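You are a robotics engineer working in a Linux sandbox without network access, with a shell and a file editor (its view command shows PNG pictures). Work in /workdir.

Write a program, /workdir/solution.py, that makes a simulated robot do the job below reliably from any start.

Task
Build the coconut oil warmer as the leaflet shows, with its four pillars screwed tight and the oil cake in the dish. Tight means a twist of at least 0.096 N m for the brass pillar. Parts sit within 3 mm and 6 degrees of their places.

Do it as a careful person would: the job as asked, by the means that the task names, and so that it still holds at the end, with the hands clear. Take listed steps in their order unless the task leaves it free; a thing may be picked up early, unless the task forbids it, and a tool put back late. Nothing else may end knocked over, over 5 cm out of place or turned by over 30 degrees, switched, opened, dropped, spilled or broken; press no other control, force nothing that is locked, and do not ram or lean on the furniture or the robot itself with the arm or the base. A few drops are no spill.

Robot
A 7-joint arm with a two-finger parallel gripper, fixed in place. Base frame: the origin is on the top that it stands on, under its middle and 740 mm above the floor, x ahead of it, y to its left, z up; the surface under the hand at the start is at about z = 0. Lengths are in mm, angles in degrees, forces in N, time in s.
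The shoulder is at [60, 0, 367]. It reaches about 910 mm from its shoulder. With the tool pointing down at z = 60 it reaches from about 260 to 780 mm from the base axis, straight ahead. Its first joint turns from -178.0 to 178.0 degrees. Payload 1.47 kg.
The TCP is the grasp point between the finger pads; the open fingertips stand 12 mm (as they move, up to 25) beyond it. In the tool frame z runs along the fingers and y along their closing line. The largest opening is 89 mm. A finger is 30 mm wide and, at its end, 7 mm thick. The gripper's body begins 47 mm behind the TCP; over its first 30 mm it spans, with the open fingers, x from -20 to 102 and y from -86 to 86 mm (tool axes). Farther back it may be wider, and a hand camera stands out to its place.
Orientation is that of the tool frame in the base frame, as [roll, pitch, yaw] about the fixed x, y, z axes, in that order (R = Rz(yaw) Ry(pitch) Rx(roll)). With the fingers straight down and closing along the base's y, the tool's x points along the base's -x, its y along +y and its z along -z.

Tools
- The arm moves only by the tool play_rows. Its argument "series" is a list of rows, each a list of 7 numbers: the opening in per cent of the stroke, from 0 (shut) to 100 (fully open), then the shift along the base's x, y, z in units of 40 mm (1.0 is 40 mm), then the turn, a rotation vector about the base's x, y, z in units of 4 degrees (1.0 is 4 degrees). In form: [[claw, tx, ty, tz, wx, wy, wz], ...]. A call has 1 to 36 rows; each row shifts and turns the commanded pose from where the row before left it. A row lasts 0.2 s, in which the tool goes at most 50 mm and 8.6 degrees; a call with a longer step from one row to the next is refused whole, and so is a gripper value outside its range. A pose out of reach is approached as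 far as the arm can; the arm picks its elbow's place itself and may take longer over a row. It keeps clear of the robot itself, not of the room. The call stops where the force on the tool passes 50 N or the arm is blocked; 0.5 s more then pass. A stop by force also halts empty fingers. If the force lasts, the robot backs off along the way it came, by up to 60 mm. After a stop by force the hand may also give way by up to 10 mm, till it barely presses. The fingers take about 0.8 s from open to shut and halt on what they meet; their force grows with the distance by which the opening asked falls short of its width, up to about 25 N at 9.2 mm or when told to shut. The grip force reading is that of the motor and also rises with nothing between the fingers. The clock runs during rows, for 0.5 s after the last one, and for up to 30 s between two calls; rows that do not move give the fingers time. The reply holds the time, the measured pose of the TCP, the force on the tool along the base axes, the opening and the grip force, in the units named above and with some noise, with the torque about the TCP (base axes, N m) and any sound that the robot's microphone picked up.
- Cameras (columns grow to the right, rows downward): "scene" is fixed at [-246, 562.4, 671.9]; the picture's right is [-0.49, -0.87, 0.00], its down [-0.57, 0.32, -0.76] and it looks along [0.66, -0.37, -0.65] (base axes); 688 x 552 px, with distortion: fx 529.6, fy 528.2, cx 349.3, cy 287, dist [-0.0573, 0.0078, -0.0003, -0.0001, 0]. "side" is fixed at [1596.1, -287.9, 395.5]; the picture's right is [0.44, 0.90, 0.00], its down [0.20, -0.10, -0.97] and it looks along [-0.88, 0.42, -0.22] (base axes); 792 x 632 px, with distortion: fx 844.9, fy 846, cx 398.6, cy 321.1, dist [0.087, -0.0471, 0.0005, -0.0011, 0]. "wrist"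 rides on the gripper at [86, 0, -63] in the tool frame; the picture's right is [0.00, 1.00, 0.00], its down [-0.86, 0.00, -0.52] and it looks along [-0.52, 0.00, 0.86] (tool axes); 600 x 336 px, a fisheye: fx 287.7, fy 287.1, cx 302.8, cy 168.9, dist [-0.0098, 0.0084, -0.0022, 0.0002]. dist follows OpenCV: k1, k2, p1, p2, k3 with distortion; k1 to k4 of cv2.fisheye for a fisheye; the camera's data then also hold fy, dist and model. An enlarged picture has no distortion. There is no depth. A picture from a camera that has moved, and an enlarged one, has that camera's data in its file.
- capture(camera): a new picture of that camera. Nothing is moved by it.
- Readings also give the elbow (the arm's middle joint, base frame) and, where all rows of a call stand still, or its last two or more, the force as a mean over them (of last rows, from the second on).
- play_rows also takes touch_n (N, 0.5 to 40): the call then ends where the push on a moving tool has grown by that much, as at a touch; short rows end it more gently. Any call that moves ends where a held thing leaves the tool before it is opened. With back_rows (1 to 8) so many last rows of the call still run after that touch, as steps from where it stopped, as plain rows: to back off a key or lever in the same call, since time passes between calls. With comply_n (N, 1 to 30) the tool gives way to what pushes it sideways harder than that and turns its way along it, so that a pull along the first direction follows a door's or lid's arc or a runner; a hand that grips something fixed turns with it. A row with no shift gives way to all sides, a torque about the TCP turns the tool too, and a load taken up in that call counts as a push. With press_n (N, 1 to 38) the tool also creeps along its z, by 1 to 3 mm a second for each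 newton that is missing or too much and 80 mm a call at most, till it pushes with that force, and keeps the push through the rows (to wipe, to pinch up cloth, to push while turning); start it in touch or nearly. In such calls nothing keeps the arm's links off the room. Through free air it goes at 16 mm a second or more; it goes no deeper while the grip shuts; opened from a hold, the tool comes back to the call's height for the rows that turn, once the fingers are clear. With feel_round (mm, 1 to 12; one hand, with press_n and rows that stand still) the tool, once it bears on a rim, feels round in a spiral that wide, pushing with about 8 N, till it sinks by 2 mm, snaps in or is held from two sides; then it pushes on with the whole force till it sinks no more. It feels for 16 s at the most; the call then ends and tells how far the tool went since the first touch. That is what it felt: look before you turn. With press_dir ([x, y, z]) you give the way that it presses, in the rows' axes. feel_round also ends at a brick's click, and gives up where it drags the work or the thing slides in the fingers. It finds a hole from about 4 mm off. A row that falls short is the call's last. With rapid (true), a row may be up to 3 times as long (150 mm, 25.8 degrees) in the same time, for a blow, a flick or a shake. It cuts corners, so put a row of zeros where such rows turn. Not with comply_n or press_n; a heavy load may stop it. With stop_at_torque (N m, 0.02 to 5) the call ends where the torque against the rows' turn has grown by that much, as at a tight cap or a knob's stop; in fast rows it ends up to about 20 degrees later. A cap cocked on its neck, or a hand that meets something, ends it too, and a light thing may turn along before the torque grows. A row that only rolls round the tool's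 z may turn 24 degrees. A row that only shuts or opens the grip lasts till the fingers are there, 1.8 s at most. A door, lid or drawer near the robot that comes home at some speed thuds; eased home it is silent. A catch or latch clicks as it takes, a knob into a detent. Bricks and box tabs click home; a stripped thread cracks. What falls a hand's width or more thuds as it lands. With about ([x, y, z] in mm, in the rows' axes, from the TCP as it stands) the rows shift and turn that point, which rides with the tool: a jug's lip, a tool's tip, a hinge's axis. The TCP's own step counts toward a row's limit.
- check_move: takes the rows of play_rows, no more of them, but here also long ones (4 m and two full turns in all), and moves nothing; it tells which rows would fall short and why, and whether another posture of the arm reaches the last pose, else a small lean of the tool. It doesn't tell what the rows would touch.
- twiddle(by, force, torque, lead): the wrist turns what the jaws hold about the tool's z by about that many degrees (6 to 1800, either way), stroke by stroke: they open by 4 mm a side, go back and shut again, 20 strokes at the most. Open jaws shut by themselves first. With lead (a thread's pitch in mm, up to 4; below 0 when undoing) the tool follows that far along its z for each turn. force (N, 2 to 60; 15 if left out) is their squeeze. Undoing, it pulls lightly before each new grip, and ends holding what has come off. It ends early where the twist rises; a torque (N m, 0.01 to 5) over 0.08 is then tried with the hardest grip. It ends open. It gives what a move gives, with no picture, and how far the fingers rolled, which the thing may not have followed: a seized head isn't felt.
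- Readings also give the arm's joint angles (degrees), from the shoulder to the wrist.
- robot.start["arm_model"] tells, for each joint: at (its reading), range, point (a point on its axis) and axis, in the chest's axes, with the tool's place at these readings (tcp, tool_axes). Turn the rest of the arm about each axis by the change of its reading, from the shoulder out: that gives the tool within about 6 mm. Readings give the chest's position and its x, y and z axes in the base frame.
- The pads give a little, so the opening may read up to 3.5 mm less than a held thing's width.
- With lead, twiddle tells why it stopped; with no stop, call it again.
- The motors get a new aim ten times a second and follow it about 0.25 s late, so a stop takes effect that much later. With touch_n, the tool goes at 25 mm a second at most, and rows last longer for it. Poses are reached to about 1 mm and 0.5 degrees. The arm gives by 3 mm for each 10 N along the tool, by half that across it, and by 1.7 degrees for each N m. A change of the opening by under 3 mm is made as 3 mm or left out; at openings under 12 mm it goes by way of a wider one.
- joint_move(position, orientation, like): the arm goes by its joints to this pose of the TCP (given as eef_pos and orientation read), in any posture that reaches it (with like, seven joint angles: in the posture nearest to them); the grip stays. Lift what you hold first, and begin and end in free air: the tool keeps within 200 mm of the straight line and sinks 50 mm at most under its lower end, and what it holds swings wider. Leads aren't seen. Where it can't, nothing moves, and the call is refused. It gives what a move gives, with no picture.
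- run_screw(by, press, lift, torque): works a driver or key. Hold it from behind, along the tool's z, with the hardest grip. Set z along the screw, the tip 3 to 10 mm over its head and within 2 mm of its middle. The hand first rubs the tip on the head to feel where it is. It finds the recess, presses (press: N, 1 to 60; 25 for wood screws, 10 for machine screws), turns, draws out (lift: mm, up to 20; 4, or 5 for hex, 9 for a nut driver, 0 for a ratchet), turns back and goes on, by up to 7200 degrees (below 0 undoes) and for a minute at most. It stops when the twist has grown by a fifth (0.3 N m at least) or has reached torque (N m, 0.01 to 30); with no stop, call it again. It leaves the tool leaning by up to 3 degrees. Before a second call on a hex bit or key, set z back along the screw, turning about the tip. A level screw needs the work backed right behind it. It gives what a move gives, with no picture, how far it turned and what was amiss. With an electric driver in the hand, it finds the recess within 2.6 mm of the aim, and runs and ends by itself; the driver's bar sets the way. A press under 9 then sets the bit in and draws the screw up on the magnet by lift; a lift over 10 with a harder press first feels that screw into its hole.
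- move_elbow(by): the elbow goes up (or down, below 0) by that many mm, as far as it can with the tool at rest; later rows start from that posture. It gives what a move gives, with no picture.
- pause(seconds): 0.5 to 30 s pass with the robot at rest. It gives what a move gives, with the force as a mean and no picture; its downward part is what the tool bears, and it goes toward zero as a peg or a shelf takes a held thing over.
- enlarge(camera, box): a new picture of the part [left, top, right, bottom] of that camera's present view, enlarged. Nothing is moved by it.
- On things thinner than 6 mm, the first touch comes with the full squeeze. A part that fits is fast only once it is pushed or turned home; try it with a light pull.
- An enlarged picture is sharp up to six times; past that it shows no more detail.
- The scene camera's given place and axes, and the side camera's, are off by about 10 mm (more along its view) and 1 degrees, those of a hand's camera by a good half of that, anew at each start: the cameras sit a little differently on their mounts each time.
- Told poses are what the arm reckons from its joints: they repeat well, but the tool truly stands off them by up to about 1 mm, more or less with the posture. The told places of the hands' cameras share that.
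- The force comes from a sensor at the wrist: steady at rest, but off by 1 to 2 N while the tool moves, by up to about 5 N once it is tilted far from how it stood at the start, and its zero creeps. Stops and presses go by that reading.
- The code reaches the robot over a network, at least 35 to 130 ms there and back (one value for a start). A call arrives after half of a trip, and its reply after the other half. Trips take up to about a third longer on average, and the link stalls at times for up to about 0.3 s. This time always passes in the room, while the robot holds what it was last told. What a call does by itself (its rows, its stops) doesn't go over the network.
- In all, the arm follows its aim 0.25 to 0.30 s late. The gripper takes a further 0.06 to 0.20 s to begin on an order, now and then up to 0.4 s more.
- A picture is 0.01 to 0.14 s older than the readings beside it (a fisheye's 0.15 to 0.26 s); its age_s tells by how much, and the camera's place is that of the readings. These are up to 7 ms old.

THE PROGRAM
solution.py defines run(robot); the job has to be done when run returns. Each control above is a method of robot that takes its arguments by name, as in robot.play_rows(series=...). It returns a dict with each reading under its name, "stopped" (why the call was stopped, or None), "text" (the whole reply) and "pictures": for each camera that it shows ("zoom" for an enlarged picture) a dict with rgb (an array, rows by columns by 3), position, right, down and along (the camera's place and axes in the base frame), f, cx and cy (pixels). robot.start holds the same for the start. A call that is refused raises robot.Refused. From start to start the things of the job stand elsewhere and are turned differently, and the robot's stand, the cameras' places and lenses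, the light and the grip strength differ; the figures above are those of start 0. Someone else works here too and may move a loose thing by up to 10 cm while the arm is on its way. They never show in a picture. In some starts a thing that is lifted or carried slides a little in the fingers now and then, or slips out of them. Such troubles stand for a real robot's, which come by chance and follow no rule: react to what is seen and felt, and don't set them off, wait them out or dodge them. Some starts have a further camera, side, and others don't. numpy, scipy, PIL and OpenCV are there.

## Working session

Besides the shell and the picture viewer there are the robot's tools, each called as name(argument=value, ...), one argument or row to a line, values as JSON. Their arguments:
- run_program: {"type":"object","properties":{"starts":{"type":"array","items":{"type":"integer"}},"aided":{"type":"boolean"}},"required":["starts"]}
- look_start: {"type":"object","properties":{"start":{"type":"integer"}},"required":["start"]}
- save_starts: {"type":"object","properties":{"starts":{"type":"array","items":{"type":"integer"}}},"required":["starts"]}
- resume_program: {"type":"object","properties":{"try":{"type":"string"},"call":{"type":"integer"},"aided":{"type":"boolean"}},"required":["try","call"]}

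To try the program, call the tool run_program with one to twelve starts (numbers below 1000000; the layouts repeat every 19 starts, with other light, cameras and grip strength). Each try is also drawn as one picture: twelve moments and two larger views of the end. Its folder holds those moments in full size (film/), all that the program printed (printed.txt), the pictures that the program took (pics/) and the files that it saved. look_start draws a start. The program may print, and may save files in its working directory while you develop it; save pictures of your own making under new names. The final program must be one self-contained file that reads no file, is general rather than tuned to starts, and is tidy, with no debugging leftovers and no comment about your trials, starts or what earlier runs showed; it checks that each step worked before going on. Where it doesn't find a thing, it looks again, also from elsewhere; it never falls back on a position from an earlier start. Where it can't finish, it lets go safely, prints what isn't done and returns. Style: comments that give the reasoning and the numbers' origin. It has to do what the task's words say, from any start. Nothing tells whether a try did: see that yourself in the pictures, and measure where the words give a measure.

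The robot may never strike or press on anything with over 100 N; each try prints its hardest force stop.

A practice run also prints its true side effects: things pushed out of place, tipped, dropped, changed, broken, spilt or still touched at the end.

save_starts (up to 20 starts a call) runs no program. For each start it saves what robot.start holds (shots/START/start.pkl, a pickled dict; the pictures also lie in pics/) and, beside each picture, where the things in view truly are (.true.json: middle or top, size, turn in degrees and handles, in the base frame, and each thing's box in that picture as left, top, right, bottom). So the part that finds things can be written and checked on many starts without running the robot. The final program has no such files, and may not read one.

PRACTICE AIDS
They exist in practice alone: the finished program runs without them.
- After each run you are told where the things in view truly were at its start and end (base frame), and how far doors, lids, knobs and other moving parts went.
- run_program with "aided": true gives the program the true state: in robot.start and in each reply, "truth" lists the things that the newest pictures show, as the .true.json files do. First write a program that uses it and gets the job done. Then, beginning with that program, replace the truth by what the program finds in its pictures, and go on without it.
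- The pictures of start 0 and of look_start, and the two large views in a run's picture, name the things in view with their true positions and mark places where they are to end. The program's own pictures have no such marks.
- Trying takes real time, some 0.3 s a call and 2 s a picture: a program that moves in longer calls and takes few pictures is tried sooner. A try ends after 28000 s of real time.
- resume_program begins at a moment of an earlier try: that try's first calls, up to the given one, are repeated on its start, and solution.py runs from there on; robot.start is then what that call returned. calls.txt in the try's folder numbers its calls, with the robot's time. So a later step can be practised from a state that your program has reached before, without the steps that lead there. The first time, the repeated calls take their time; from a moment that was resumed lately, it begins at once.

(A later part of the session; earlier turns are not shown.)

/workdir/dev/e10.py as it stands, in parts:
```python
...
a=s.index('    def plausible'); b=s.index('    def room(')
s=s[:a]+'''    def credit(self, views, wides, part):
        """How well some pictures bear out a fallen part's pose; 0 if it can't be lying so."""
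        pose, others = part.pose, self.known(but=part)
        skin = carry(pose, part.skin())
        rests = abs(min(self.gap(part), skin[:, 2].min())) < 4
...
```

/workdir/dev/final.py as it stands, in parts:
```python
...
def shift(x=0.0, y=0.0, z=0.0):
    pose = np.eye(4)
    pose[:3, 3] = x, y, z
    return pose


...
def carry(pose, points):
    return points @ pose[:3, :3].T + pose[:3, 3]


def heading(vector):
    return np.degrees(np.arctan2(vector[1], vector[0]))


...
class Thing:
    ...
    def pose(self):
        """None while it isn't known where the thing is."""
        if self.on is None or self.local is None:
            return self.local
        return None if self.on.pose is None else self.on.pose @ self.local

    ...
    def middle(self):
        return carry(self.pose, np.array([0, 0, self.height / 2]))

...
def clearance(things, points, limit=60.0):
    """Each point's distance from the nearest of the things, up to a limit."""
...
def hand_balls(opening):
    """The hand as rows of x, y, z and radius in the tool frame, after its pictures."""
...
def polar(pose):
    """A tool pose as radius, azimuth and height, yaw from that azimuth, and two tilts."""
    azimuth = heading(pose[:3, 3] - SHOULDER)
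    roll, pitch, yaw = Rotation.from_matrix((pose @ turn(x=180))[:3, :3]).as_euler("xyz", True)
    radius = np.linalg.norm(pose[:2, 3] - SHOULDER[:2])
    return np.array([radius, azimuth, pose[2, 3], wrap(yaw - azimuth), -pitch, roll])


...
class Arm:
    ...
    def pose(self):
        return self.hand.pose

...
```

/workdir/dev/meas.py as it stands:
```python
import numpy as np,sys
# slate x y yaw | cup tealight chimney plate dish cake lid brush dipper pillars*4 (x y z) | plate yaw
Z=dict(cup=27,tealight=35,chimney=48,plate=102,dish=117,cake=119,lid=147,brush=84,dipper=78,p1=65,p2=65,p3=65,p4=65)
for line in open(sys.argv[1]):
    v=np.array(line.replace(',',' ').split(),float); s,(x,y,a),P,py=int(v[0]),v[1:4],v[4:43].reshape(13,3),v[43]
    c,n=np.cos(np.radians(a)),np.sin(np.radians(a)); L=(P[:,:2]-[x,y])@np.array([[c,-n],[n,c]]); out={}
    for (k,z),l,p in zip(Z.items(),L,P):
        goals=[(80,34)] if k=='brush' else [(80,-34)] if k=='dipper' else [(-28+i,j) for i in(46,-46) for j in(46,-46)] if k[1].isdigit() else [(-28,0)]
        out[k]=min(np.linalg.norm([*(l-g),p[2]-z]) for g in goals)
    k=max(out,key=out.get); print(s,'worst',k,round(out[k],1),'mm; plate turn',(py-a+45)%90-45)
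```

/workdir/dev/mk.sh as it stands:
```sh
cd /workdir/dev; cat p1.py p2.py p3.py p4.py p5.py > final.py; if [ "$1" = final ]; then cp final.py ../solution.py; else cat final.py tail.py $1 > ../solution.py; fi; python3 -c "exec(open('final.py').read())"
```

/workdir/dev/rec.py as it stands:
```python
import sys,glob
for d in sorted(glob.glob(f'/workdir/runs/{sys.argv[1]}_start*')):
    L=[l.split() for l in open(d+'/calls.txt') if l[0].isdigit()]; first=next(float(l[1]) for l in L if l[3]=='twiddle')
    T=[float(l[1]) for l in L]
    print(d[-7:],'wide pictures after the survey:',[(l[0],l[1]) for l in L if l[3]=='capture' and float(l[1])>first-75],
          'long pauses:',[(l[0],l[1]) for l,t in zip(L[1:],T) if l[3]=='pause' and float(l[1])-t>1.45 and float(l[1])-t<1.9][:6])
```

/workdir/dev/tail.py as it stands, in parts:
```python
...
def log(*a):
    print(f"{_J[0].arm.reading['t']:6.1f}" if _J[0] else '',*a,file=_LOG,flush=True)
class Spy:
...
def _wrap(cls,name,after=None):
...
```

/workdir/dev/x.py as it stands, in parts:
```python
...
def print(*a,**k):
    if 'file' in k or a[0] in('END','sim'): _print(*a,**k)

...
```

View /workdir/v/a.png

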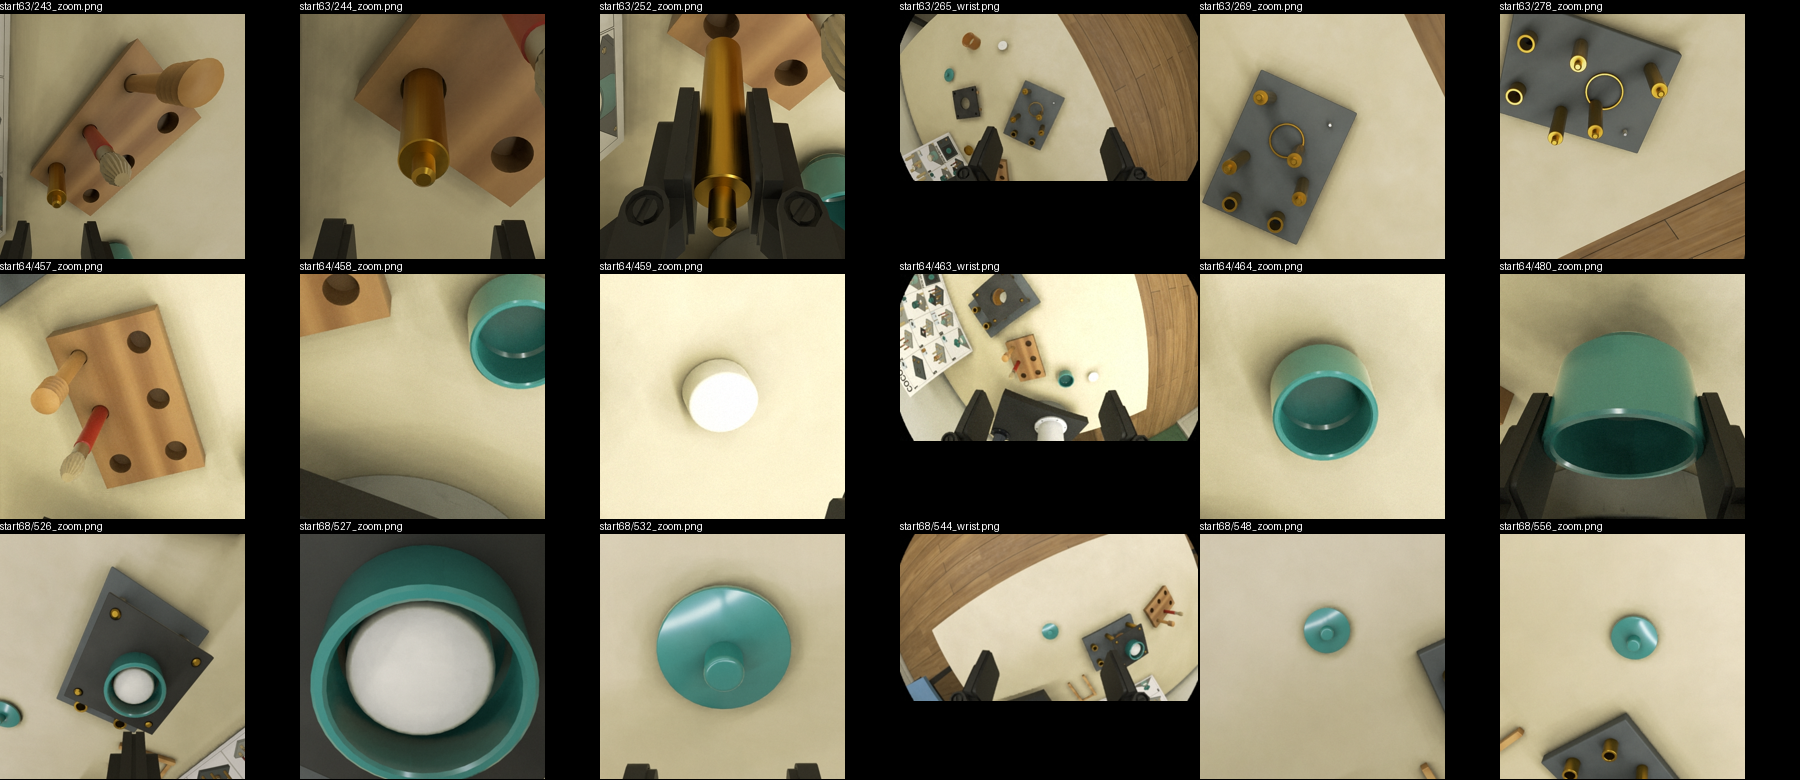

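run_program(
  starts=[71,72,73,74,75,76,77,78,79],
)

```text
start 71: the program ran to its end; ended at 1216 s after 644 calls; force stops 0; side effects: none; picture: runs/036_start71/film.png
truly, at the start (base frame, mm): slate base middle [429.0, 196.0, 23.0], turned -45.0 degrees; candle cup middle [355.0, 407.0, 7.0], turned -32.0 degrees; tealight middle [280.0, 459.0, 9.0], turned -124.0 degrees; glass chimney middle [115.0, 425.0, 28.0], turned 47.0 degrees; top plate middle [219.0, 187.0, 16.0], turned 178.0 degrees; teal dish middle [654.0, 78.0, 21.0], turned -126.0 degrees; coconut oil cake middle [590.0, 426.0, 9.0], turned -1.0 degrees; teal lid middle [49.0, 289.0, 15.0], turned 150.0 degrees; round brush middle [676.0, 206.0, 69.0], turned -180.0 degrees; oil dipper middle [620.0, 206.0, 63.0], turned -180.0 degrees; brass pillar middle [732.0, 262.0, 50.0], turned -180.0 degrees; brass pillar middle [676.0, 262.0, 50.0], turned -180.0 degrees; brass pillar middle [620.0, 262.0, 50.0], turned -180.0 degrees; brass pillar middle [732.0, 206.0, 50.0], turned -180.0 degrees; plate rest middle [219.0, 187.0, 6.0], turned 178.0 degrees; parts block middle [676.0, 234.0, 11.0], turned -180.0 degrees
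truly, at the end (base frame, mm): slate base middle [429.0, 195.0, 23.0], turned -45.0 degrees; candle cup middle [409.0, 216.0, 27.0], turned -57.0 degrees; tealight middle [409.0, 216.0, 35.0], turned -144.0 degrees; glass chimney middle [409.0, 215.0, 48.0], turned 5.0 degrees; top plate middle [409.0, 215.0, 102.0], turned 135.0 degrees; teal dish middle [409.0, 215.0, 117.0], turned -102.0 degrees; coconut oil cake middle [409.0, 214.0, 119.0], turned -9.0 degrees; teal lid middle [408.0, 215.0, 147.0], turned 85.0 degrees; round brush middle [509.0, 162.0, 84.0], turned -175.0 degrees; oil dipper middle [461.0, 115.0, 78.0], turned 175.0 degrees; brass pillar middle [474.0, 215.0, 65.0], turned -164.0 degrees; brass pillar middle [409.0, 150.0, 65.0], turned 155.0 degrees; brass pillar middle [344.0, 216.0, 65.0], turned 151.0 degrees; brass pillar middle [410.0, 280.0, 65.0], turned -155.0 degrees; parts block middle [676.0, 234.0, 11.0], turned -180.0 degrees; leaflet middle [446.0, -111.0, 133.0], turned -169.0 degrees

start 72: the program ran to its end; ended at 1173 s after 610 calls; force stops 0; side effects: none; picture: runs/036_start72/film.png
truly, at the start (base frame, mm): slate base middle [488.0, 249.0, 23.0], turned -90.0 degrees; candle cup middle [405.0, 446.0, 7.0], turned 168.0 degrees; tealight middle [340.0, 127.0, 9.0], turned -142.0 degrees; glass chimney middle [288.0, 416.0, 28.0], turned 71.0 degrees; top plate middle [264.0, 251.0, 16.0], turned 169.0 degrees; teal dish middle [599.0, 512.0, 21.0], turned 85.0 degrees; coconut oil cake middle [634.0, 190.0, 9.0], turned -109.0 degrees; teal lid middle [115.0, 302.0, 15.0], turned -146.0 degrees; round brush middle [712.0, 275.0, 69.0], turned -166.0 degrees; oil dipper middle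 [658.0, 262.0, 63.0], turned -166.0 degrees; brass pillar middle [753.0, 343.0, 50.0], turned -166.0 degrees; brass pillar middle [699.0, 330.0, 50.0], turned -166.0 degrees; brass pillar middle [644.0, 316.0, 50.0], turned -166.0 degrees; brass pillar middle [767.0, 289.0, 50.0], turned -166.0 degrees; leaflet middle [382.0, -70.0, 133.0], turned -178.0 degrees; plate rest middle [264.0, 251.0, 6.0], turned 169.0 degrees
truly, at the end (base frame, mm): slate base middle [487.0, 249.0, 23.0], turned -90.0 degrees; candle cup middle [487.0, 277.0, 27.0], turned 128.0 degrees; tealight middle [486.0, 276.0, 35.0], turned -152.0 degrees; glass chimney middle [487.0, 277.0, 48.0], turned 22.0 degrees; top plate middle [487.0, 277.0, 102.0], turned 90.0 degrees; teal dish middle [487.0, 278.0, 117.0], turned 74.0 degrees; coconut oil cake middle [486.0, 278.0, 119.0], turned -106.0 degrees; teal lid middle [488.0, 278.0, 147.0], turned 164.0 degrees; round brush middle [521.0, 169.0, 84.0], turned -170.0 degrees; oil dipper middle [453.0, 168.0, 78.0], turned -175.0 degrees; brass pillar middle [533.0, 231.0, 65.0], turned -179.0 degrees; brass pillar middle [441.0, 231.0, 65.0], turned 165.0 degrees; brass pillar middle [441.0, 323.0, 65.0], turned 154.0 degrees; brass pillar middle [533.0, 323.0, 65.0], turned -147.0 degrees; leaflet middle [382.0, -70.0, 133.0], turned -178.0 degrees; parts block middle [705.0, 303.0, 11.0], turned -166.0 degrees

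start 73: the program ran to its end; ended at 1239 s after 649 calls; force stops 0; side effects: none; picture: runs/036_start73/film.png
truly, at the start (base frame, mm): slate base middle [511.0, 126.0, 23.0], turned 95.0 degrees; candle cup middle [337.0, 188.0, 7.0], turned 116.0 degrees; tealight middle [528.0, -45.0, 9.0], turned -83.0 degrees; glass chimney middle [204.0, 271.0, 28.0], turned -70.0 degrees; top plate middle [326.0, -23.0, 16.0], turned 158.0 degrees; teal dish middle [775.0, -108.0, 21.0], turned -15.0 degrees; coconut oil cake middle [629.0, 334.0, 9.0], turned 159.0 degrees; teal lid middle [173.0, -66.0, 15.0], turned 170.0 degrees; round brush middle [714.0, 103.0, 69.0], turned 180.0 degrees; oil dipper middle [658.0, 103.0, 63.0], turned 180.0 degrees; brass pillar middle [770.0, 158.0, 50.0], turned 180.0 degrees; brass pillar middle [714.0, 159.0, 50.0], turned 180.0 degrees; brass pillar middle [658.0, 159.0, 50.0], turned 180.0 degrees; brass pillar middle [770.0, 102.0, 50.0], turned 180.0 degrees; parts block middle [714.0, 131.0, 11.0], turned 180.0 degrees; plate rest middle [326.0, -23.0, 6.0], turned 158.0 degrees
truly, at the end (base frame, mm): slate base middle [510.0, 126.0, 23.0], turned 95.0 degrees; candle cup middle [512.0, 98.0, 27.0], turned 90.0 degrees; tealight middle [512.0, 97.0, 35.0], turned -68.0 degrees; glass chimney middle [513.0, 98.0, 48.0], turned -116.0 degrees; top plate middle [512.0, 98.0, 102.0], turned 95.0 degrees; teal dish middle [512.0, 98.0, 117.0], turned 9.0 degrees; coconut oil cake middle [511.0, 98.0, 119.0], turned 145.0 degrees; teal lid middle [512.0, 98.0, 147.0], turned -146.0 degrees; round brush middle [469.0, 203.0, 84.0], turned -166.0 degrees; oil dipper middle [538.0, 208.0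, 78.0], turned -166.0 degrees; brass pillar middle [463.0, 140.0, 65.0], turned -180.0 degrees; brass pillar middle [554.0, 148.0, 65.0], turned 148.0 degrees; brass pillar middle [562.0, 56.0, 65.0], turned 120.0 degrees; brass pillar middle [470.0, 49.0, 65.0], turned 179.0 degrees

start 74: the program ran to its end; ended at 1263 s after 639 calls; force stops 0; side effects: none; picture: runs/036_start74/film.png
truly, at the start (base frame, mm): slate base middle [388.0, -167.0, 23.0], turned -154.0 degrees; candle cup middle [631.0, -111.0, 7.0], turned -44.0 degrees; tealight middle [466.0, 11.0, 9.0], turned 24.0 degrees; glass chimney middle [326.0, 256.0, 28.0], turned -151.0 degrees; top plate middle [220.0, 31.0, 16.0], turned 145.0 degrees; teal dish middle [713.0, -284.0, 21.0], turned -110.0 degrees; coconut oil cake middle [812.0, -183.0, 9.0], turned 114.0 degrees; teal lid middle [368.0, 81.0, 15.0], turned -168.0 degrees; round brush middle [520.0, -376.0, 69.0], turned 149.0 degrees; oil dipper middle [473.0, -347.0, 63.0], turned 149.0 degrees; brass pillar middle [597.0, -357.0, 50.0], turned 149.0 degrees; brass pillar middle [550.0, -328.0, 50.0], turned 149.0 degrees; brass pillar middle [502.0, -299.0, 50.0], turned 149.0 degrees; brass pillar middle [568.0, -405.0, 50.0], turned 149.0 degrees; leaflet middle [261.0, -421.0, 133.0], turned 126.0 degrees; parts block middle [535.0, -352.0, 11.0], turned 149.0 degrees
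truly, at the end (base frame, mm): slate base middle [388.0, -167.0, 23.0], turned -154.0 degrees; candle cup middle [413.0, -155.0, 27.0], turned -88.0 degrees; tealight middle [414.0, -155.0, 35.0], turned -14.0 degrees; glass chimney middle [414.0, -155.0, 48.0], turned 115.0 degrees; top plate middle [413.0, -154.0, 102.0], turned 116.0 degrees; teal dish middle [414.0, -155.0, 117.0], turned -115.0 degrees; coconut oil cake middle [414.0, -155.0, 119.0], turned 109.0 degrees; teal lid middle [415.0, -155.0, 147.0], turned 157.0 degrees; round brush middle [331.0, -232.0, 84.0], turned 146.0 degrees; oil dipper middle [300.0, -170.0, 78.0], turned 163.0 degrees; brass pillar middle [391.0, -216.0, 65.0], turned 172.0 degrees; brass pillar middle [352.0, -133.0, 65.0], turned 111.0 degrees; brass pillar middle [435.0, -93.0, 65.0], turned 101.0 degrees; brass pillar middle [474.0, -176.0, 65.0], turned 168.0 degrees; leaflet middle [261.0, -421.0, 133.0], turned 126.0 degrees; parts block middle [535.0, -352.0, 11.0], turned 149.0 degrees

start 75: the program ran to its end; ended at 1177 s after 588 calls; force stops 0; side effects: none; picture: runs/036_start75/film.png
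truly, at the start (base frame, mm): slate base middle [465.0, 282.0, 23.0], turned 179.0 degrees; candle cup middle [457.0, 151.0, 7.0], turned 157.0 degrees; tealight middle [276.0, 372.0, 9.0], turned 139.0 degrees; glass chimney middle [442.0, 486.0, 28.0], turned -155.0 degrees; top plate middle [215.0, 239.0, 16.0], turned 179.0 degrees; teal dish middle [722.0, 501.0, 21.0], turned -78.0 degrees; coconut oil cake middle [679.0, 5.0, 9.0], turned -31.0 degrees; teal lid middle [330.0, 478.0, 15.0], turned 140.0 degrees; round brush middle [699.0, 258.0, 69.0], turned -163.0 degrees; oil dipper middle [646.0, 241.0, 63.0], turned -163.0 degrees; brass pillar middle [736.0, 327.0, 50.0], turned -163.0 degrees; brass pillar middle [683.0, 311.0, 50.0], turned -163.0 degrees; brass pillar middle [629.0, 295.0, 50.0], turned -163.0 degrees; brass pillar middle [753.0, 274.0, 50.0], turned -163.0 degrees; leaflet middle [405.0, -25.0, 133.0], turned 178.0 degrees; plate rest middle [215.0, 239.0, 6.0], turned 179.0 degrees
truly, at the end (base frame, mm): slate base middle [465.0, 282.0, 23.0], turned 179.0 degrees; candle cup middle [493.0, 281.0, 27.0], turned -175.0 degrees; tealight middle [493.0, 281.0, 35.0], turned 96.0 degrees; glass chimney middle [494.0, 281.0, 48.0], turned 164.0 degrees; top plate middle [492.0, 282.0, 102.0], turned 89.0 degrees; teal dish middle [491.0, 281.0, 117.0], turned -80.0 degrees; coconut oil cake middle [489.0, 282.0, 119.0], turned 28.0 degrees; teal lid middle [490.0, 282.0, 147.0], turned 109.0 degrees; round brush middle [384.0, 249.0, 84.0], turned -151.0 degrees; oil dipper middle [385.0, 317.0, 78.0], turned -149.0 degrees; brass pillar middle [446.0, 236.0, 65.0], turned -178.0 degrees; brass pillar middle [448.0, 328.0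, 65.0], turned 169.0 degrees; brass pillar middle [540.0, 326.0, 65.0], turned 151.0 degrees; brass pillar middle [538.0, 234.0, 65.0], turned -161.0 degrees; leaflet middle [406.0, -32.0, 133.0], turned 176.0 degrees

start 76: the program ran to its end; ended at 1248 s after 659 calls; force stops 0; side effects: none; picture: runs/036_start76/film.png
truly, at the start (base frame, mm): slate base middle [425.0, 219.0, 23.0], turned -92.0 degrees; candle cup middle [274.0, 182.0, 7.0], turned 93.0 degrees; tealight middle [553.0, 69.0, 9.0], turned 138.0 degrees; glass chimney middle [842.0, 289.0, 28.0], turned 140.0 degrees; top plate middle [632.0, 303.0, 16.0], turned 3.0 degrees; teal dish middle [268.0, -5.0, 21.0], turned 129.0 degrees; coconut oil cake middle [43.0, 372.0, 9.0], turned -141.0 degrees; teal lid middle [706.0, 434.0, 15.0], turned -36.0 degrees; round brush middle [179.0, 341.0, 69.0], turned 19.0 degrees; oil dipper middle [233.0, 359.0, 63.0], turned 19.0 degrees; brass pillar middle [144.0, 270.0, 50.0], turned 19.0 degrees; brass pillar middle [197.0, 288.0, 50.0], turned 19.0 degrees; brass pillar middle [250.0, 306.0, 50.0], turned 19.0 degrees; brass pillar middle [126.0, 323.0, 50.0], turned 19.0 degrees; parts block middle [188.0, 314.0, 11.0], turned 19.0 degrees; leaflet middle [335.0, 528.0, 133.0], turned 2.0 degrees
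truly, at the end (base frame, mm): slate base middle [425.0, 219.0, 23.0], turned -92.0 degrees; candle cup middle [427.0, 247.0, 27.0], turned 61.0 degrees; tealight middle [426.0, 247.0, 35.0], turned 145.0 degrees; glass chimney middle [427.0, 247.0, 48.0], turned 155.0 degrees; top plate middle [427.0, 247.0, 102.0], turned -2.0 degrees; teal dish middle [427.0, 247.0, 117.0], turned 167.0 degrees; coconut oil cake middle [427.0, 247.0, 119.0], turned 156.0 degrees; teal lid middle [427.0, 247.0, 147.0], turned -38.0 degrees; round brush middle [456.0, 137.0, 84.0], turned -32.0 degrees; oil dipper middle [388.0, 140.0, 78.0], turned -22.0 degrees; brass pillar middle [471.0, 199.0, 65.0], turned -84.0 degrees; brass pillar middle [379.0, 203.0, 65.0], turned -69.0 degrees; brass pillar middle [382.0, 294.0, 65.0], turned -29.0 degrees; brass pillar middle [474.0, 291.0, 65.0], turned 7.0 degrees; plate rest middle [631.0, 303.0, 6.0], turned 3.0 degrees

start 77: the program ran to its end; ended at 1179 s after 623 calls; force stops 0; side effects: none; picture: runs/036_start77/film.png
truly, at the start (base frame, mm): slate base middle [356.0, 236.0, 23.0], turned 178.0 degrees; candle cup middle [224.0, 366.0, 7.0], turned 15.0 degrees; tealight middle [394.0, 407.0, 9.0], turned 130.0 degrees; glass chimney middle [413.0, 48.0, 28.0], turned -33.0 degrees; top plate middle [205.0, 65.0, 16.0], turned 177.0 degrees; teal dish middle [829.0, 229.0, 21.0], turned 90.0 degrees; coconut oil cake middle [527.0, 436.0, 9.0], turned -22.0 degrees; teal lid middle [148.0, 296.0, 15.0], turned 172.0 degrees; round brush middle [586.0, 89.0, 69.0], turned -176.0 degrees; oil dipper middle [530.0, 85.0, 63.0], turned -176.0 degrees; brass pillar middle [638.0, 149.0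, 50.0], turned -176.0 degrees; brass pillar middle [582.0, 145.0, 50.0], turned -176.0 degrees; brass pillar middle [526.0, 141.0, 50.0], turned -176.0 degrees; brass pillar middle [642.0, 93.0, 50.0], turned -176.0 degrees; leaflet middle [471.0, -138.0, 133.0], turned -180.0 degrees; parts block middle [584.0, 117.0, 11.0], turned -176.0 degrees
truly, at the end (base frame, mm): slate base middle [356.0, 235.0, 23.0], turned 178.0 degrees; candle cup middle [384.0, 234.0, 27.0], turned -34.0 degrees; tealight middle [383.0, 234.0, 35.0], turned 86.0 degrees; glass chimney middle [384.0, 235.0, 48.0], turned -11.0 degrees; top plate middle [383.0, 234.0, 102.0], turned 178.0 degrees; teal dish middle [384.0, 234.0, 117.0], turned -39.0 degrees; coconut oil cake middle [384.0, 233.0, 119.0], turned -30.0 degrees; teal lid middle [384.0, 235.0, 147.0], turned 130.0 degrees; round brush middle [274.0, 204.0, 84.0], turned -142.0 degrees; oil dipper middle [277.0, 273.0, 78.0], turned -132.0 degrees; brass pillar middle [336.0, 190.0, 65.0], turned -154.0 degrees; brass pillar middle [339.0, 282.0, 65.0], turned -174.0 degrees; brass pillar middle [431.0, 279.0, 65.0], turned 152.0 degrees; brass pillar middle [428.0, 187.0, 65.0], turned -154.0 degrees

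start 78: the program ran to its end; ended at 1136 s after 606 calls; force stops 0; side effects: none; picture: runs/036_start78/film.png
truly, at the start (base frame, mm): slate base middle [433.0, 284.0, 23.0], turned 73.0 degrees; candle cup middle [283.0, 296.0, 7.0], turned 178.0 degrees; tealight middle [437.0, 77.0, 9.0], turned -176.0 degrees; glass chimney middle [47.0, 314.0, 28.0], turned -177.0 degrees; top plate middle [220.0, 59.0, 16.0], turned -179.0 degrees; teal dish middle [845.0, 174.0, 21.0], turned -46.0 degrees; coconut oil cake middle [690.0, 6.0, 9.0], turned 54.0 degrees; teal lid middle [178.0, 281.0, 15.0], turned -149.0 degrees; round brush middle [666.0, 211.0, 69.0], turned 159.0 degrees; oil dipper middle [613.0, 231.0, 63.0], turned 159.0 degrees; brass pillar middle [738.0, 244.0, 50.0], turned 159.0 degrees; brass pillar middle [686.0, 264.0, 50.0], turned 159.0 degrees; brass pillar middle [633.0, 284.0, 50.0], turned 159.0 degrees; brass pillar middle [718.0, 191.0, 50.0], turned 159.0 degrees; plate rest middle [220.0, 59.0, 6.0], turned -179.0 degrees
truly, at the end (base frame, mm): slate base middle [433.0, 284.0, 23.0], turned 73.0 degrees; candle cup middle [425.0, 257.0, 27.0], turned -169.0 degrees; tealight middle [425.0, 257.0, 35.0], turned -131.0 degrees; glass chimney middle [425.0, 259.0, 48.0], turned 155.0 degrees; top plate middle [426.0, 258.0, 102.0], turned -107.0 degrees; teal dish middle [425.0, 258.0, 117.0], turned -22.0 degrees; coconut oil cake middle [426.0, 257.0, 119.0], turned 88.0 degrees; teal lid middle [425.0, 258.0, 147.0], turned 174.0 degrees; round brush middle [423.0, 370.0, 84.0], turned -177.0 degrees; oil dipper middle [489.0, 351.0, 78.0], turned 173.0 degrees; brass pillar middle [395.0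, 315.0, 65.0], turned -177.0 degrees; brass pillar middle [483.0, 288.0, 65.0], turned 167.0 degrees; brass pillar middle [456.0, 200.0, 65.0], turned 144.0 degrees; brass pillar middle [368.0, 227.0, 65.0], turned -171.0 degrees

start 79: the program ran to its end; ended at 1130 s after 594 calls; force stops 0; side effects: none; picture: runs/036_start79/film.png
truly, at the start (base frame, mm): slate base middle [422.0, 105.0, 23.0], turned -173.0 degrees; candle cup middle [443.0, 367.0, 7.0], turned 109.0 degrees; tealight middle [221.0, 248.0, 9.0], turned -178.0 degrees; glass chimney middle [296.0, 322.0, 28.0], turned 160.0 degrees; top plate middle [210.0, 136.0, 16.0], turned -172.0 degrees; teal dish middle [688.0, 119.0, 21.0], turned 81.0 degrees; coconut oil cake middle [831.0, 177.0, 9.0], turned -130.0 degrees; teal lid middle [192.0, -4.0, 15.0], turned -151.0 degrees; round brush middle [595.0, 265.0, 69.0], turned -161.0 degrees; oil dipper middle [542.0, 247.0, 63.0], turned -161.0 degrees; brass pillar middle [630.0, 337.0, 50.0], turned -161.0 degrees; brass pillar middle [577.0, 318.0, 50.0], turned -161.0 degrees; brass pillar middle [524.0, 300.0, 50.0], turned -161.0 degrees; brass pillar middle [648.0, 284.0, 50.0], turned -161.0 degrees; plate rest middle [210.0, 136.0, 6.0], turned -172.0 degrees; leaflet middle [492.0, -167.0, 133.0], turned 168.0 degrees
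truly, at the end (base frame, mm): slate base middle [421.0, 105.0, 23.0], turned -174.0 degrees; candle cup middle [449.0, 108.0, 27.0], turned 86.0 degrees; tealight middle [449.0, 108.0, 35.0], turned 141.0 degrees; glass chimney middle [449.0, 109.0, 48.0], turned 126.0 degrees; top plate middle [449.0, 108.0, 102.0], turned -174.0 degrees; teal dish middle [450.0, 108.0, 117.0], turned 87.0 degrees; coconut oil cake middle [451.0, 108.0, 119.0], turned -124.0 degrees; teal lid middle [449.0, 108.0, 147.0], turned -135.0 degrees; round brush middle [345.0, 62.0, 84.0], turned -174.0 degrees; oil dipper middle [338.0, 129.0, 78.0], turned -170.0 degrees; brass pillar middle [409.0, 57.0, 65.0], turned 169.0 degrees; brass pillar middle [398.0, 149.0, 65.0], turned 153.0 degrees; brass pillar middle [490.0, 159.0, 65.0], turned 133.0 degrees; brass pillar middle [500.0, 67.0, 65.0], turned -168.0 degrees; leaflet middle [492.0, -167.0, 133.0], turned 168.0 degrees; parts block middle [586.0, 292.0, 11.0], turned -161.0 degrees
```

```bash
cd /workdir/dev; cat > m36.txt <<'EOF'
71 429 195 -45 409 216 27 409 216 35 409 215 48 409 215 102 409 215 117 409 214 119 408 215 147 509 162 84 461 115 78 474 215 65 409 150 65 344 216 65 410 280 65 135
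72 487 249 -90 487 277 27 486 276 35 487 277 48 487 277 102 487 278 117 486 278 119 488 278 147 521 169 84 453 168 78 533 231 65 441 231 65 441 323 65 533 323 65 90
73 510 126 95 512 98 27 512 97 35 513 98 48 512 98 102 512 98 117 511 98 119 512 98 147 469 203 84 538 208 78 463 140 65 554 148 65 562 56 65 470 49 65 95
74 388 -167 -154 413 -155 27 414 -155 35 414 -155 48 413 -154 102 414 -155 117 414 -155 119 415 -155 147 331 -232 84 300 -170 78 391 -216 65 352 -133 65 435 -93 65 474 -176 65 116
75 465 282 179 493 281 27 493 281 35 494 281 48 492 282 102 491 281 117 489 282 119 490 282 147 384 249 84 385 317 78 446 236 65 448 328 65 540 326 65 538 234 65 89
76 425 219 -92 427 247 27 426 247 35 427 247 48 427 247 102 427 247 117 427 247 119 427 247 147 456 137 84 388 140 78 471 199 65 379 203 65 382 294 65 474 291 65 -2
77 356 235 178 384 234 27 383 234 35 384 235 48 383 234 102 384 234 117 384 233 119 384 235 147 274 204 84 277 273 78 336 190 65 339 282 65 431 279 65 428 187 65 178
78 433 284 73 425 257 27 425 257 35 425 259 48 426 258 102 425 258 117 426 257 119 425 258 147 423 370 84 489 351 78 395 315 65 483 288 65 456 200 65 368 227 65 -107
79 421 105 -174 449 108 27 449 108 35 449 109 48 449 108 102 450 108 117 451 108 119 449 108 147 345 62 84 338 129 78 409 57 65 398 149 65 490 159 65 500 67 65 -174
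EOF
python3 meas.py m36.txt; python3 rec.py 036 | cut -c1-250; wc -c ../runs/036_start*/printed.txt | tail -1; for d in ../runs/036_start*; do echo -n "$(grep -c twiddle $d/calls.txt) "; done
```

```text
71 worst cup 1.2 mm; plate turn 0.0
72 worst lid 1.4 mm; plate turn 0.0
73 worst cake 1.4 mm; plate turn 0.0
74 worst dipper 1.9 mm; plate turn 0.0
75 worst cake 4.0 mm; plate turn 0.0
76 worst cup 1.0 mm; plate turn 0.0
77 worst dipper 1.3 mm; plate turn 0.0
78 worst chimney 1.8 mm; plate turn 0.0
79 worst cake 2.2 mm; plate turn 0.0
start71 wide pictures after the survey: [('336', '817.4'), ('341', '819.9'), ('349', '829.6'), ('354', '836.9')] long pauses: [('69', '100.4'), ('331', '810.9')]
start72 wide pictures after the survey: [] long pauses: []
start73 wide pictures after the survey: [('379', '872.3'), ('384', '876.1'), ('389', '881.3'), ('394', '888.6')] long pauses: [('374', '865.6')]
start74 wide pictures after the survey: [('318', '830.1')] long pauses: [('307', '819.0')]
start75 wide pictures after the survey: [] long pauses: []
start76 wide pictures after the survey: [('376', '875.5')] long pauses: []
start77 wide pictures after the survey: [] long pauses: []
start78 wide pictures after the survey: [] long pauses: []
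start79 wide pictures after the survey: [] long pauses: []
0 total
8 8 8 8 8 8 8 8 8 
```

View /workdir/runs/036_start75/film.png

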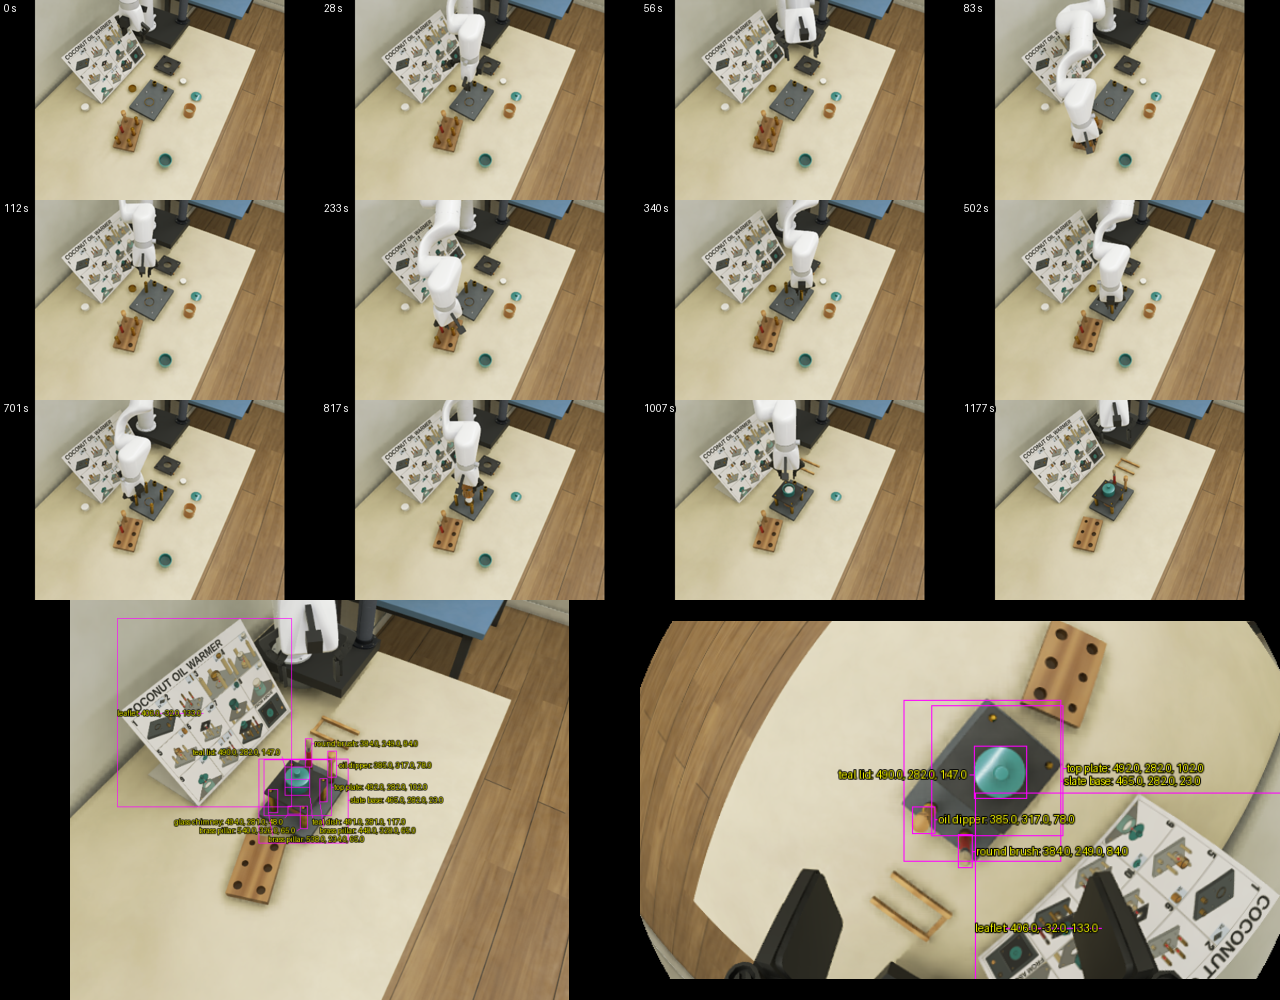

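```bash
cd /workdir/runs; python3 - <<'EOF'
import cv2,glob,numpy as np
fs=sorted(glob.glob('036_start75/film/*.png')); ims=[cv2.imread(f,0).astype(np.float32) for f in fs]; print(ims[0].shape)
h,w=ims[0].shape; k=w/249
x0,x1,y0,y1=[int(v*k) for v in (45,75,65,90)]
t=ims[0][y0:y1,x0:x1]
for f,m in zip(fs,ims):
    r=cv2.matchTemplate(m[y0-12:y1+12,x0-12:x1+12],t,cv2.TM_CCOEFF_NORMED); p=np.unravel_index(r.argmax(),r.shape); print(f[-12:],np.array(p)-12,round(float(r.max()),2))
EOF
python3 - <<'EOF'
from PIL import Image,ImageDraw
import glob,os
rows=[]
for d in ('036_start71','036_start73','036_start74','036_start76'):
    fs=sorted(f for f in glob.glob(f'/workdir/runs/{d}/pics/*.png')); w=[i for i,f in enumerate(fs) if 'wrist' in f and int(os.path.basename(f)[:3])>150][0]
    rows.append([fs[k] for k in (w-3,w-2,w-1,w,w+1,w+3)])
o=Image.new('RGB',(1500,860)); D=ImageDraw.Draw(o)
for r,row in enumerate(rows):
    for c,f in enumerate(row):
        m=Image.open(f).convert('RGB'); m.thumbnail((248,200)); o.paste(m,(c*250,r*215+14)); D.text((c*250,r*215),f[18:].replace('pics/',''))
o.save('/workdir/v/a.png')
EOF
sed -n 55,85p 036_start71/calls.txt | awk '{printf "%s:%s ",$2,substr($4,1,4)}' | fold -w 200
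```

```text
(400, 640)
lm/00_0s.png [0 0] 1.0
m/01_28s.png [0 0] 0.98
m/02_56s.png [0 0] 0.98
m/03_83s.png [0 0] 0.96
/04_112s.png [0 0] 0.98
/05_233s.png [0 0] 0.97
/06_340s.png [0 0] 0.98
/07_502s.png [0 0] 0.98
/08_701s.png [0 0] 0.98
/09_817s.png [0 0] 0.98
10_1007s.png [-1 -4] 0.84
11_1177s.png [-1 -4] 0.83
83.3:play 84.4:paus 86.6:play 87.7:paus 87.7:enla 88.0:chec 88.9:chec 91.1:play 94.3:play 95.4:paus 95.5:enla 95.8:enla 97.0:play 98.8:play 100.4:paus 101.4:play 101.6:chec 104.2:play 105.3:paus 105.4
:capt 106.2:chec 107.0:play 108.0:paus 108.1:enla 108.2:capt 108.4:chec 110.6:play 112.6:play 114.8:play 116.7:play 117.8:paus 
```

View /workdir/v/a.png

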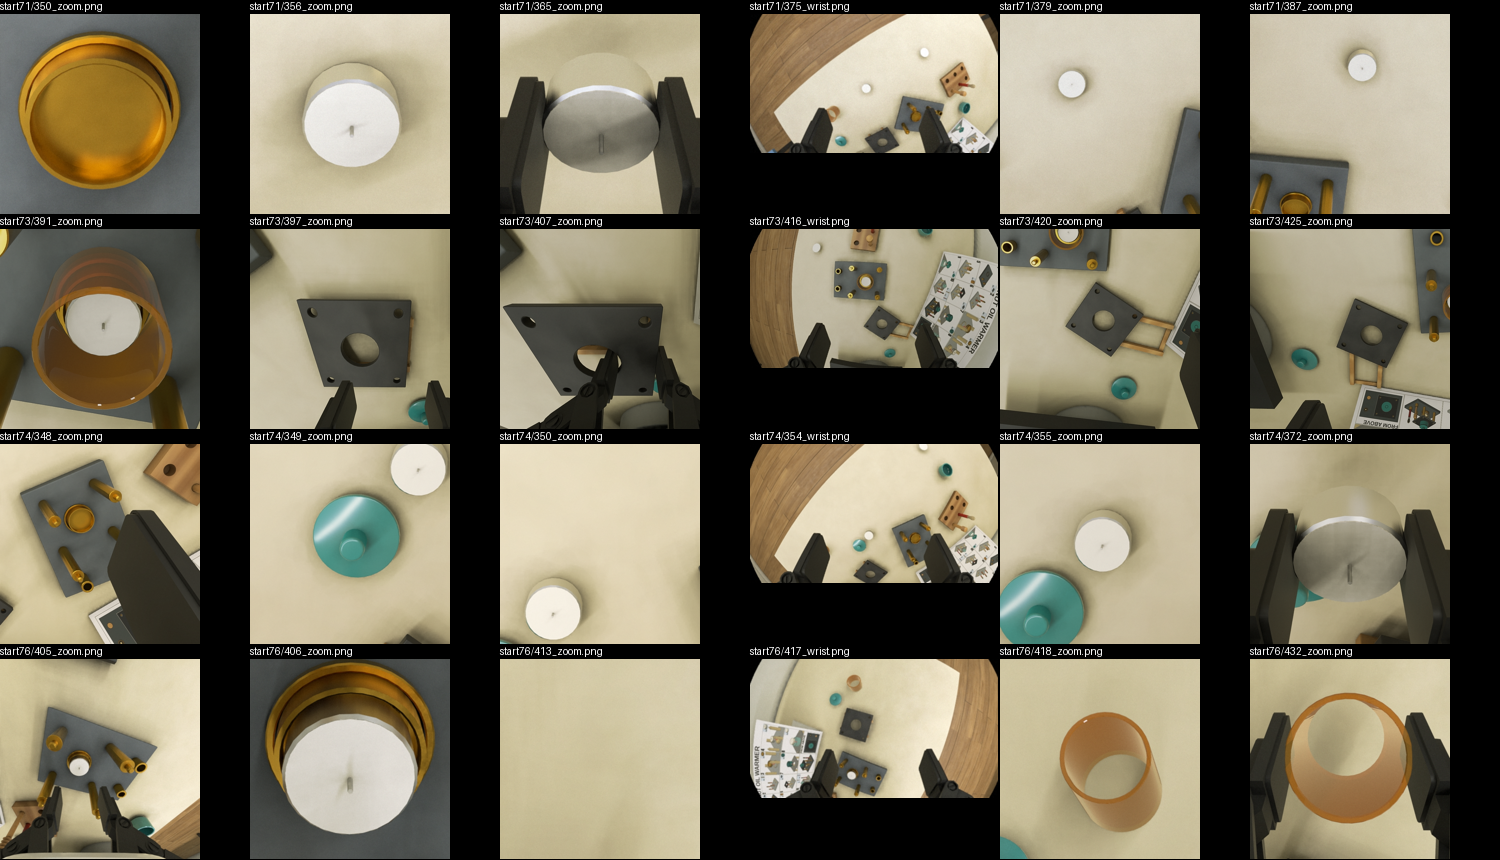

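```bash
cd /workdir/dev; cp final.py final_035.py; cat > tlog.py <<'EOF'

_NM={'slate':'slate base','plate':'top plate','cup':'candle cup','chimney':'glass chimney','dish':'teal dish','lid':'teal lid','tealight':'tealight','cake':'coconut oil cake','leaflet':'leaflet'}
_TR={}
_ga=Spy.__getattr__
def _ga2(s,n):
    f=_ga(s,n)
    def g(**k):
        r=f(**k)
        for t in r.get('truth',[]):
            c=t.get('centre') or t.get('middle')
            if t['name']=='leaflet' and ('leaflet' not in _TR or np.abs(np.subtract(c,_TR['leaflet'])).max()>.4): log('   LEAFLET',c,t.get('yaw'),'est',None if _J[0].world['leaflet'].pose is None else (carry(_J[0].world['leaflet'].pose,np.array([0,153,0])),heading(_J[0].world['leaflet'].pose[:,0])))
            _TR[t['name']]=c
        if n=='play_rows' and _J[0].scout.calibrated and _J[0].world['leaflet'].pose is not None:
            W=_J[0].world; P=shift(*r['eef_pos']); P[:3,:3]=Rotation.from_euler('xyz',r['orientation'],degrees=True).as_matrix(); b=hand_balls(r['width'])
            g_=(clearance([W['leaflet']],carry(P,b[:,:3]),200.)-b[:,3]); 
            if g_.min()<45: log(f'   #{_N[0]} NEAR leaflet',round(g_.min()),b[g_.argmin()].round(),polar(P).round(),r['wrist_force'],np.round(r['joint angles']),r['elbow'])
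        return r
    return g
Spy.__getattr__=_ga2
_wrap(Scout,'sight',lambda s,t,*a:f"{a[-1]:.2f} est-true {(t.middle()[:2]-np.array(_TR[_NM[t.kind]])[:2])} true {_TR[_NM[t.kind]]}" if t.kind in('slate','plate','dish','cake','lid') and _NM[t.kind] in _TR and t.pose is not None else None)
EOF
sh mk.sh tlog.py; python3 - <<'EOF'
from PIL import Image,ImageDraw
import glob,os
fs=sorted(f for f in glob.glob('/workdir/runs/036_start71/pics/*.png') if 60<int(os.path.basename(f)[:3])<125)
o=Image.new('RGB',(1500,430)); D=ImageDraw.Draw(o)
for i,f in enumerate(fs[:12]):
    m=Image.open(f).convert('RGB'); m.thumbnail((248,200)); o.paste(m,(i%6*250,i//6*215+14)); D.text((i%6*250,i//6*215),f[18:].replace('pics/',''))
o.save('/workdir/v/a.png')
EOF
```

```text
(no output)
```

View /workdir/v/a.png

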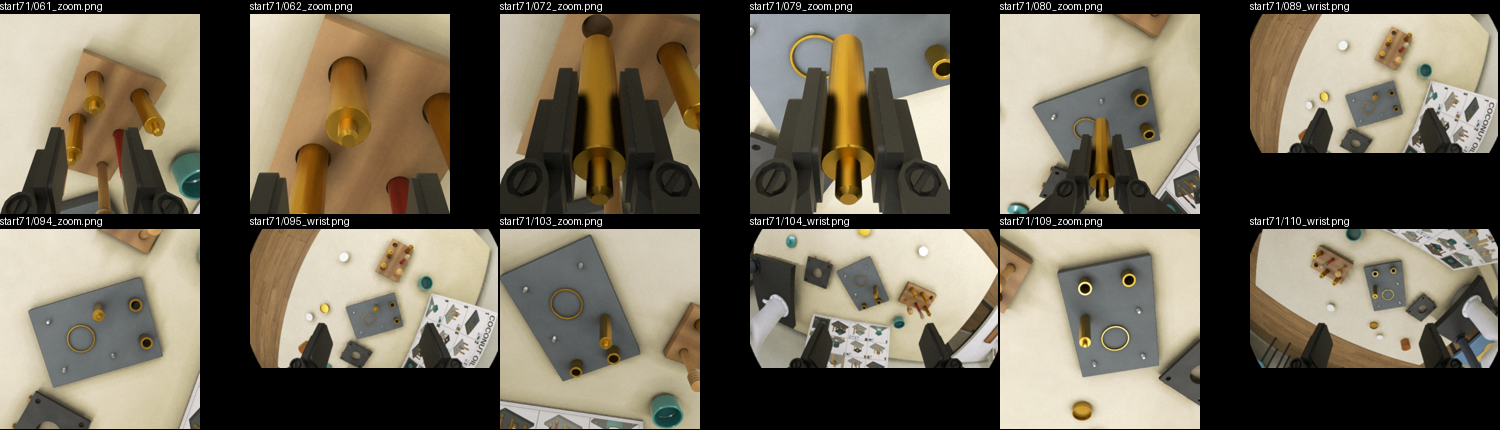

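run_program(
  starts=[75,71],
  aided=true,
)

```text
start 75: the program ran to its end; ended at 1140 s after 591 calls; force stops 0; side effects: none; picture: runs/037_start75/film.png
truly, at the start (base frame, mm): slate base middle [465.0, 282.0, 23.0], turned 179.0 degrees; candle cup middle [457.0, 151.0, 7.0], turned 157.0 degrees; tealight middle [276.0, 372.0, 9.0], turned 139.0 degrees; glass chimney middle [442.0, 486.0, 28.0], turned -155.0 degrees; top plate middle [215.0, 239.0, 16.0], turned 179.0 degrees; teal dish middle [722.0, 501.0, 21.0], turned -78.0 degrees; coconut oil cake middle [679.0, 5.0, 9.0], turned -31.0 degrees; teal lid middle [330.0, 478.0, 15.0], turned 140.0 degrees; round brush middle [699.0, 258.0, 69.0], turned -163.0 degrees; oil dipper middle [646.0, 241.0, 63.0], turned -163.0 degrees; brass pillar middle [736.0, 327.0, 50.0], turned -163.0 degrees; brass pillar middle [683.0, 311.0, 50.0], turned -163.0 degrees; brass pillar middle [629.0, 295.0, 50.0], turned -163.0 degrees; brass pillar middle [753.0, 274.0, 50.0], turned -163.0 degrees; leaflet middle [405.0, -25.0, 133.0], turned 178.0 degrees; plate rest middle [215.0, 239.0, 6.0], turned 179.0 degrees
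truly, at the end (base frame, mm): slate base middle [465.0, 282.0, 23.0], turned 179.0 degrees; candle cup middle [493.0, 281.0, 27.0], turned -175.0 degrees; tealight middle [493.0, 282.0, 35.0], turned 96.0 degrees; glass chimney middle [494.0, 282.0, 48.0], turned 164.0 degrees; top plate middle [493.0, 282.0, 102.0], turned 89.0 degrees; teal dish middle [493.0, 282.0, 117.0], turned -98.0 degrees; coconut oil cake middle [492.0, 281.0, 119.0], turned 28.0 degrees; teal lid middle [494.0, 282.0, 147.0], turned 110.0 degrees; round brush middle [384.0, 249.0, 84.0], turned -151.0 degrees; oil dipper middle [386.0, 318.0, 78.0], turned -141.0 degrees; brass pillar middle [446.0, 236.0, 65.0], turned 179.0 degrees; brass pillar middle [448.0, 328.0, 65.0], turned 169.0 degrees; brass pillar middle [540.0, 326.0, 65.0], turned 139.0 degrees; brass pillar middle [538.0, 234.0, 65.0], turned -155.0 degrees; leaflet middle [405.0, -25.0, 133.0], turned 178.0 degrees
sim 1138.6 real 1382 elbow [ 98. 199.   0.  37.] MB 272

start 71: the program ran to its end; ended at 1239 s after 669 calls; force stops 0; side effects: none; picture: runs/037_start71/film.png
truly, at the start (base frame, mm): slate base middle [429.0, 196.0, 23.0], turned -45.0 degrees; candle cup middle [355.0, 407.0, 7.0], turned -32.0 degrees; tealight middle [280.0, 459.0, 9.0], turned -124.0 degrees; glass chimney middle [115.0, 425.0, 28.0], turned 47.0 degrees; top plate middle [219.0, 187.0, 16.0], turned 178.0 degrees; teal dish middle [654.0, 78.0, 21.0], turned -126.0 degrees; coconut oil cake middle [590.0, 426.0, 9.0], turned -1.0 degrees; teal lid middle [49.0, 289.0, 15.0], turned 150.0 degrees; round brush middle [676.0, 206.0, 69.0], turned -180.0 degrees; oil dipper middle [620.0, 206.0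, 63.0], turned -180.0 degrees; brass pillar middle [732.0, 262.0, 50.0], turned -180.0 degrees; brass pillar middle [676.0, 262.0, 50.0], turned -180.0 degrees; brass pillar middle [620.0, 262.0, 50.0], turned -180.0 degrees; brass pillar middle [732.0, 206.0, 50.0], turned -180.0 degrees; plate rest middle [219.0, 187.0, 6.0], turned 178.0 degrees; parts block middle [676.0, 234.0, 11.0], turned -180.0 degrees
truly, at the end (base frame, mm): slate base middle [429.0, 195.0, 23.0], turned -45.0 degrees; candle cup middle [409.0, 216.0, 27.0], turned -57.0 degrees; tealight middle [409.0, 216.0, 35.0], turned -158.0 degrees; glass chimney middle [410.0, 214.0, 48.0], turned 1.0 degrees; top plate middle [409.0, 215.0, 102.0], turned 135.0 degrees; teal dish middle [410.0, 215.0, 117.0], turned -98.0 degrees; coconut oil cake middle [412.0, 215.0, 119.0], turned -8.0 degrees; teal lid middle [410.0, 215.0, 147.0], turned 95.0 degrees; round brush middle [509.0, 162.0, 84.0], turned -175.0 degrees; oil dipper middle [461.0, 115.0, 78.0], turned 175.0 degrees; brass pillar middle [474.0, 215.0, 65.0], turned -171.0 degrees; brass pillar middle [409.0, 150.0, 65.0], turned 155.0 degrees; brass pillar middle [344.0, 216.0, 65.0], turned 110.0 degrees; brass pillar middle [410.0, 280.0, 65.0], turned -153.0 degrees; parts block middle [676.0, 234.0, 11.0], turned -180.0 degrees; leaflet middle [446.0, -111.0, 133.0], turned -169.0 degrees
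404 pick pillar  8: the held thing left the tool; the co
sim 1237.8 real 1490 elbow [ 88. 332.   3.  39.] MB 308
```

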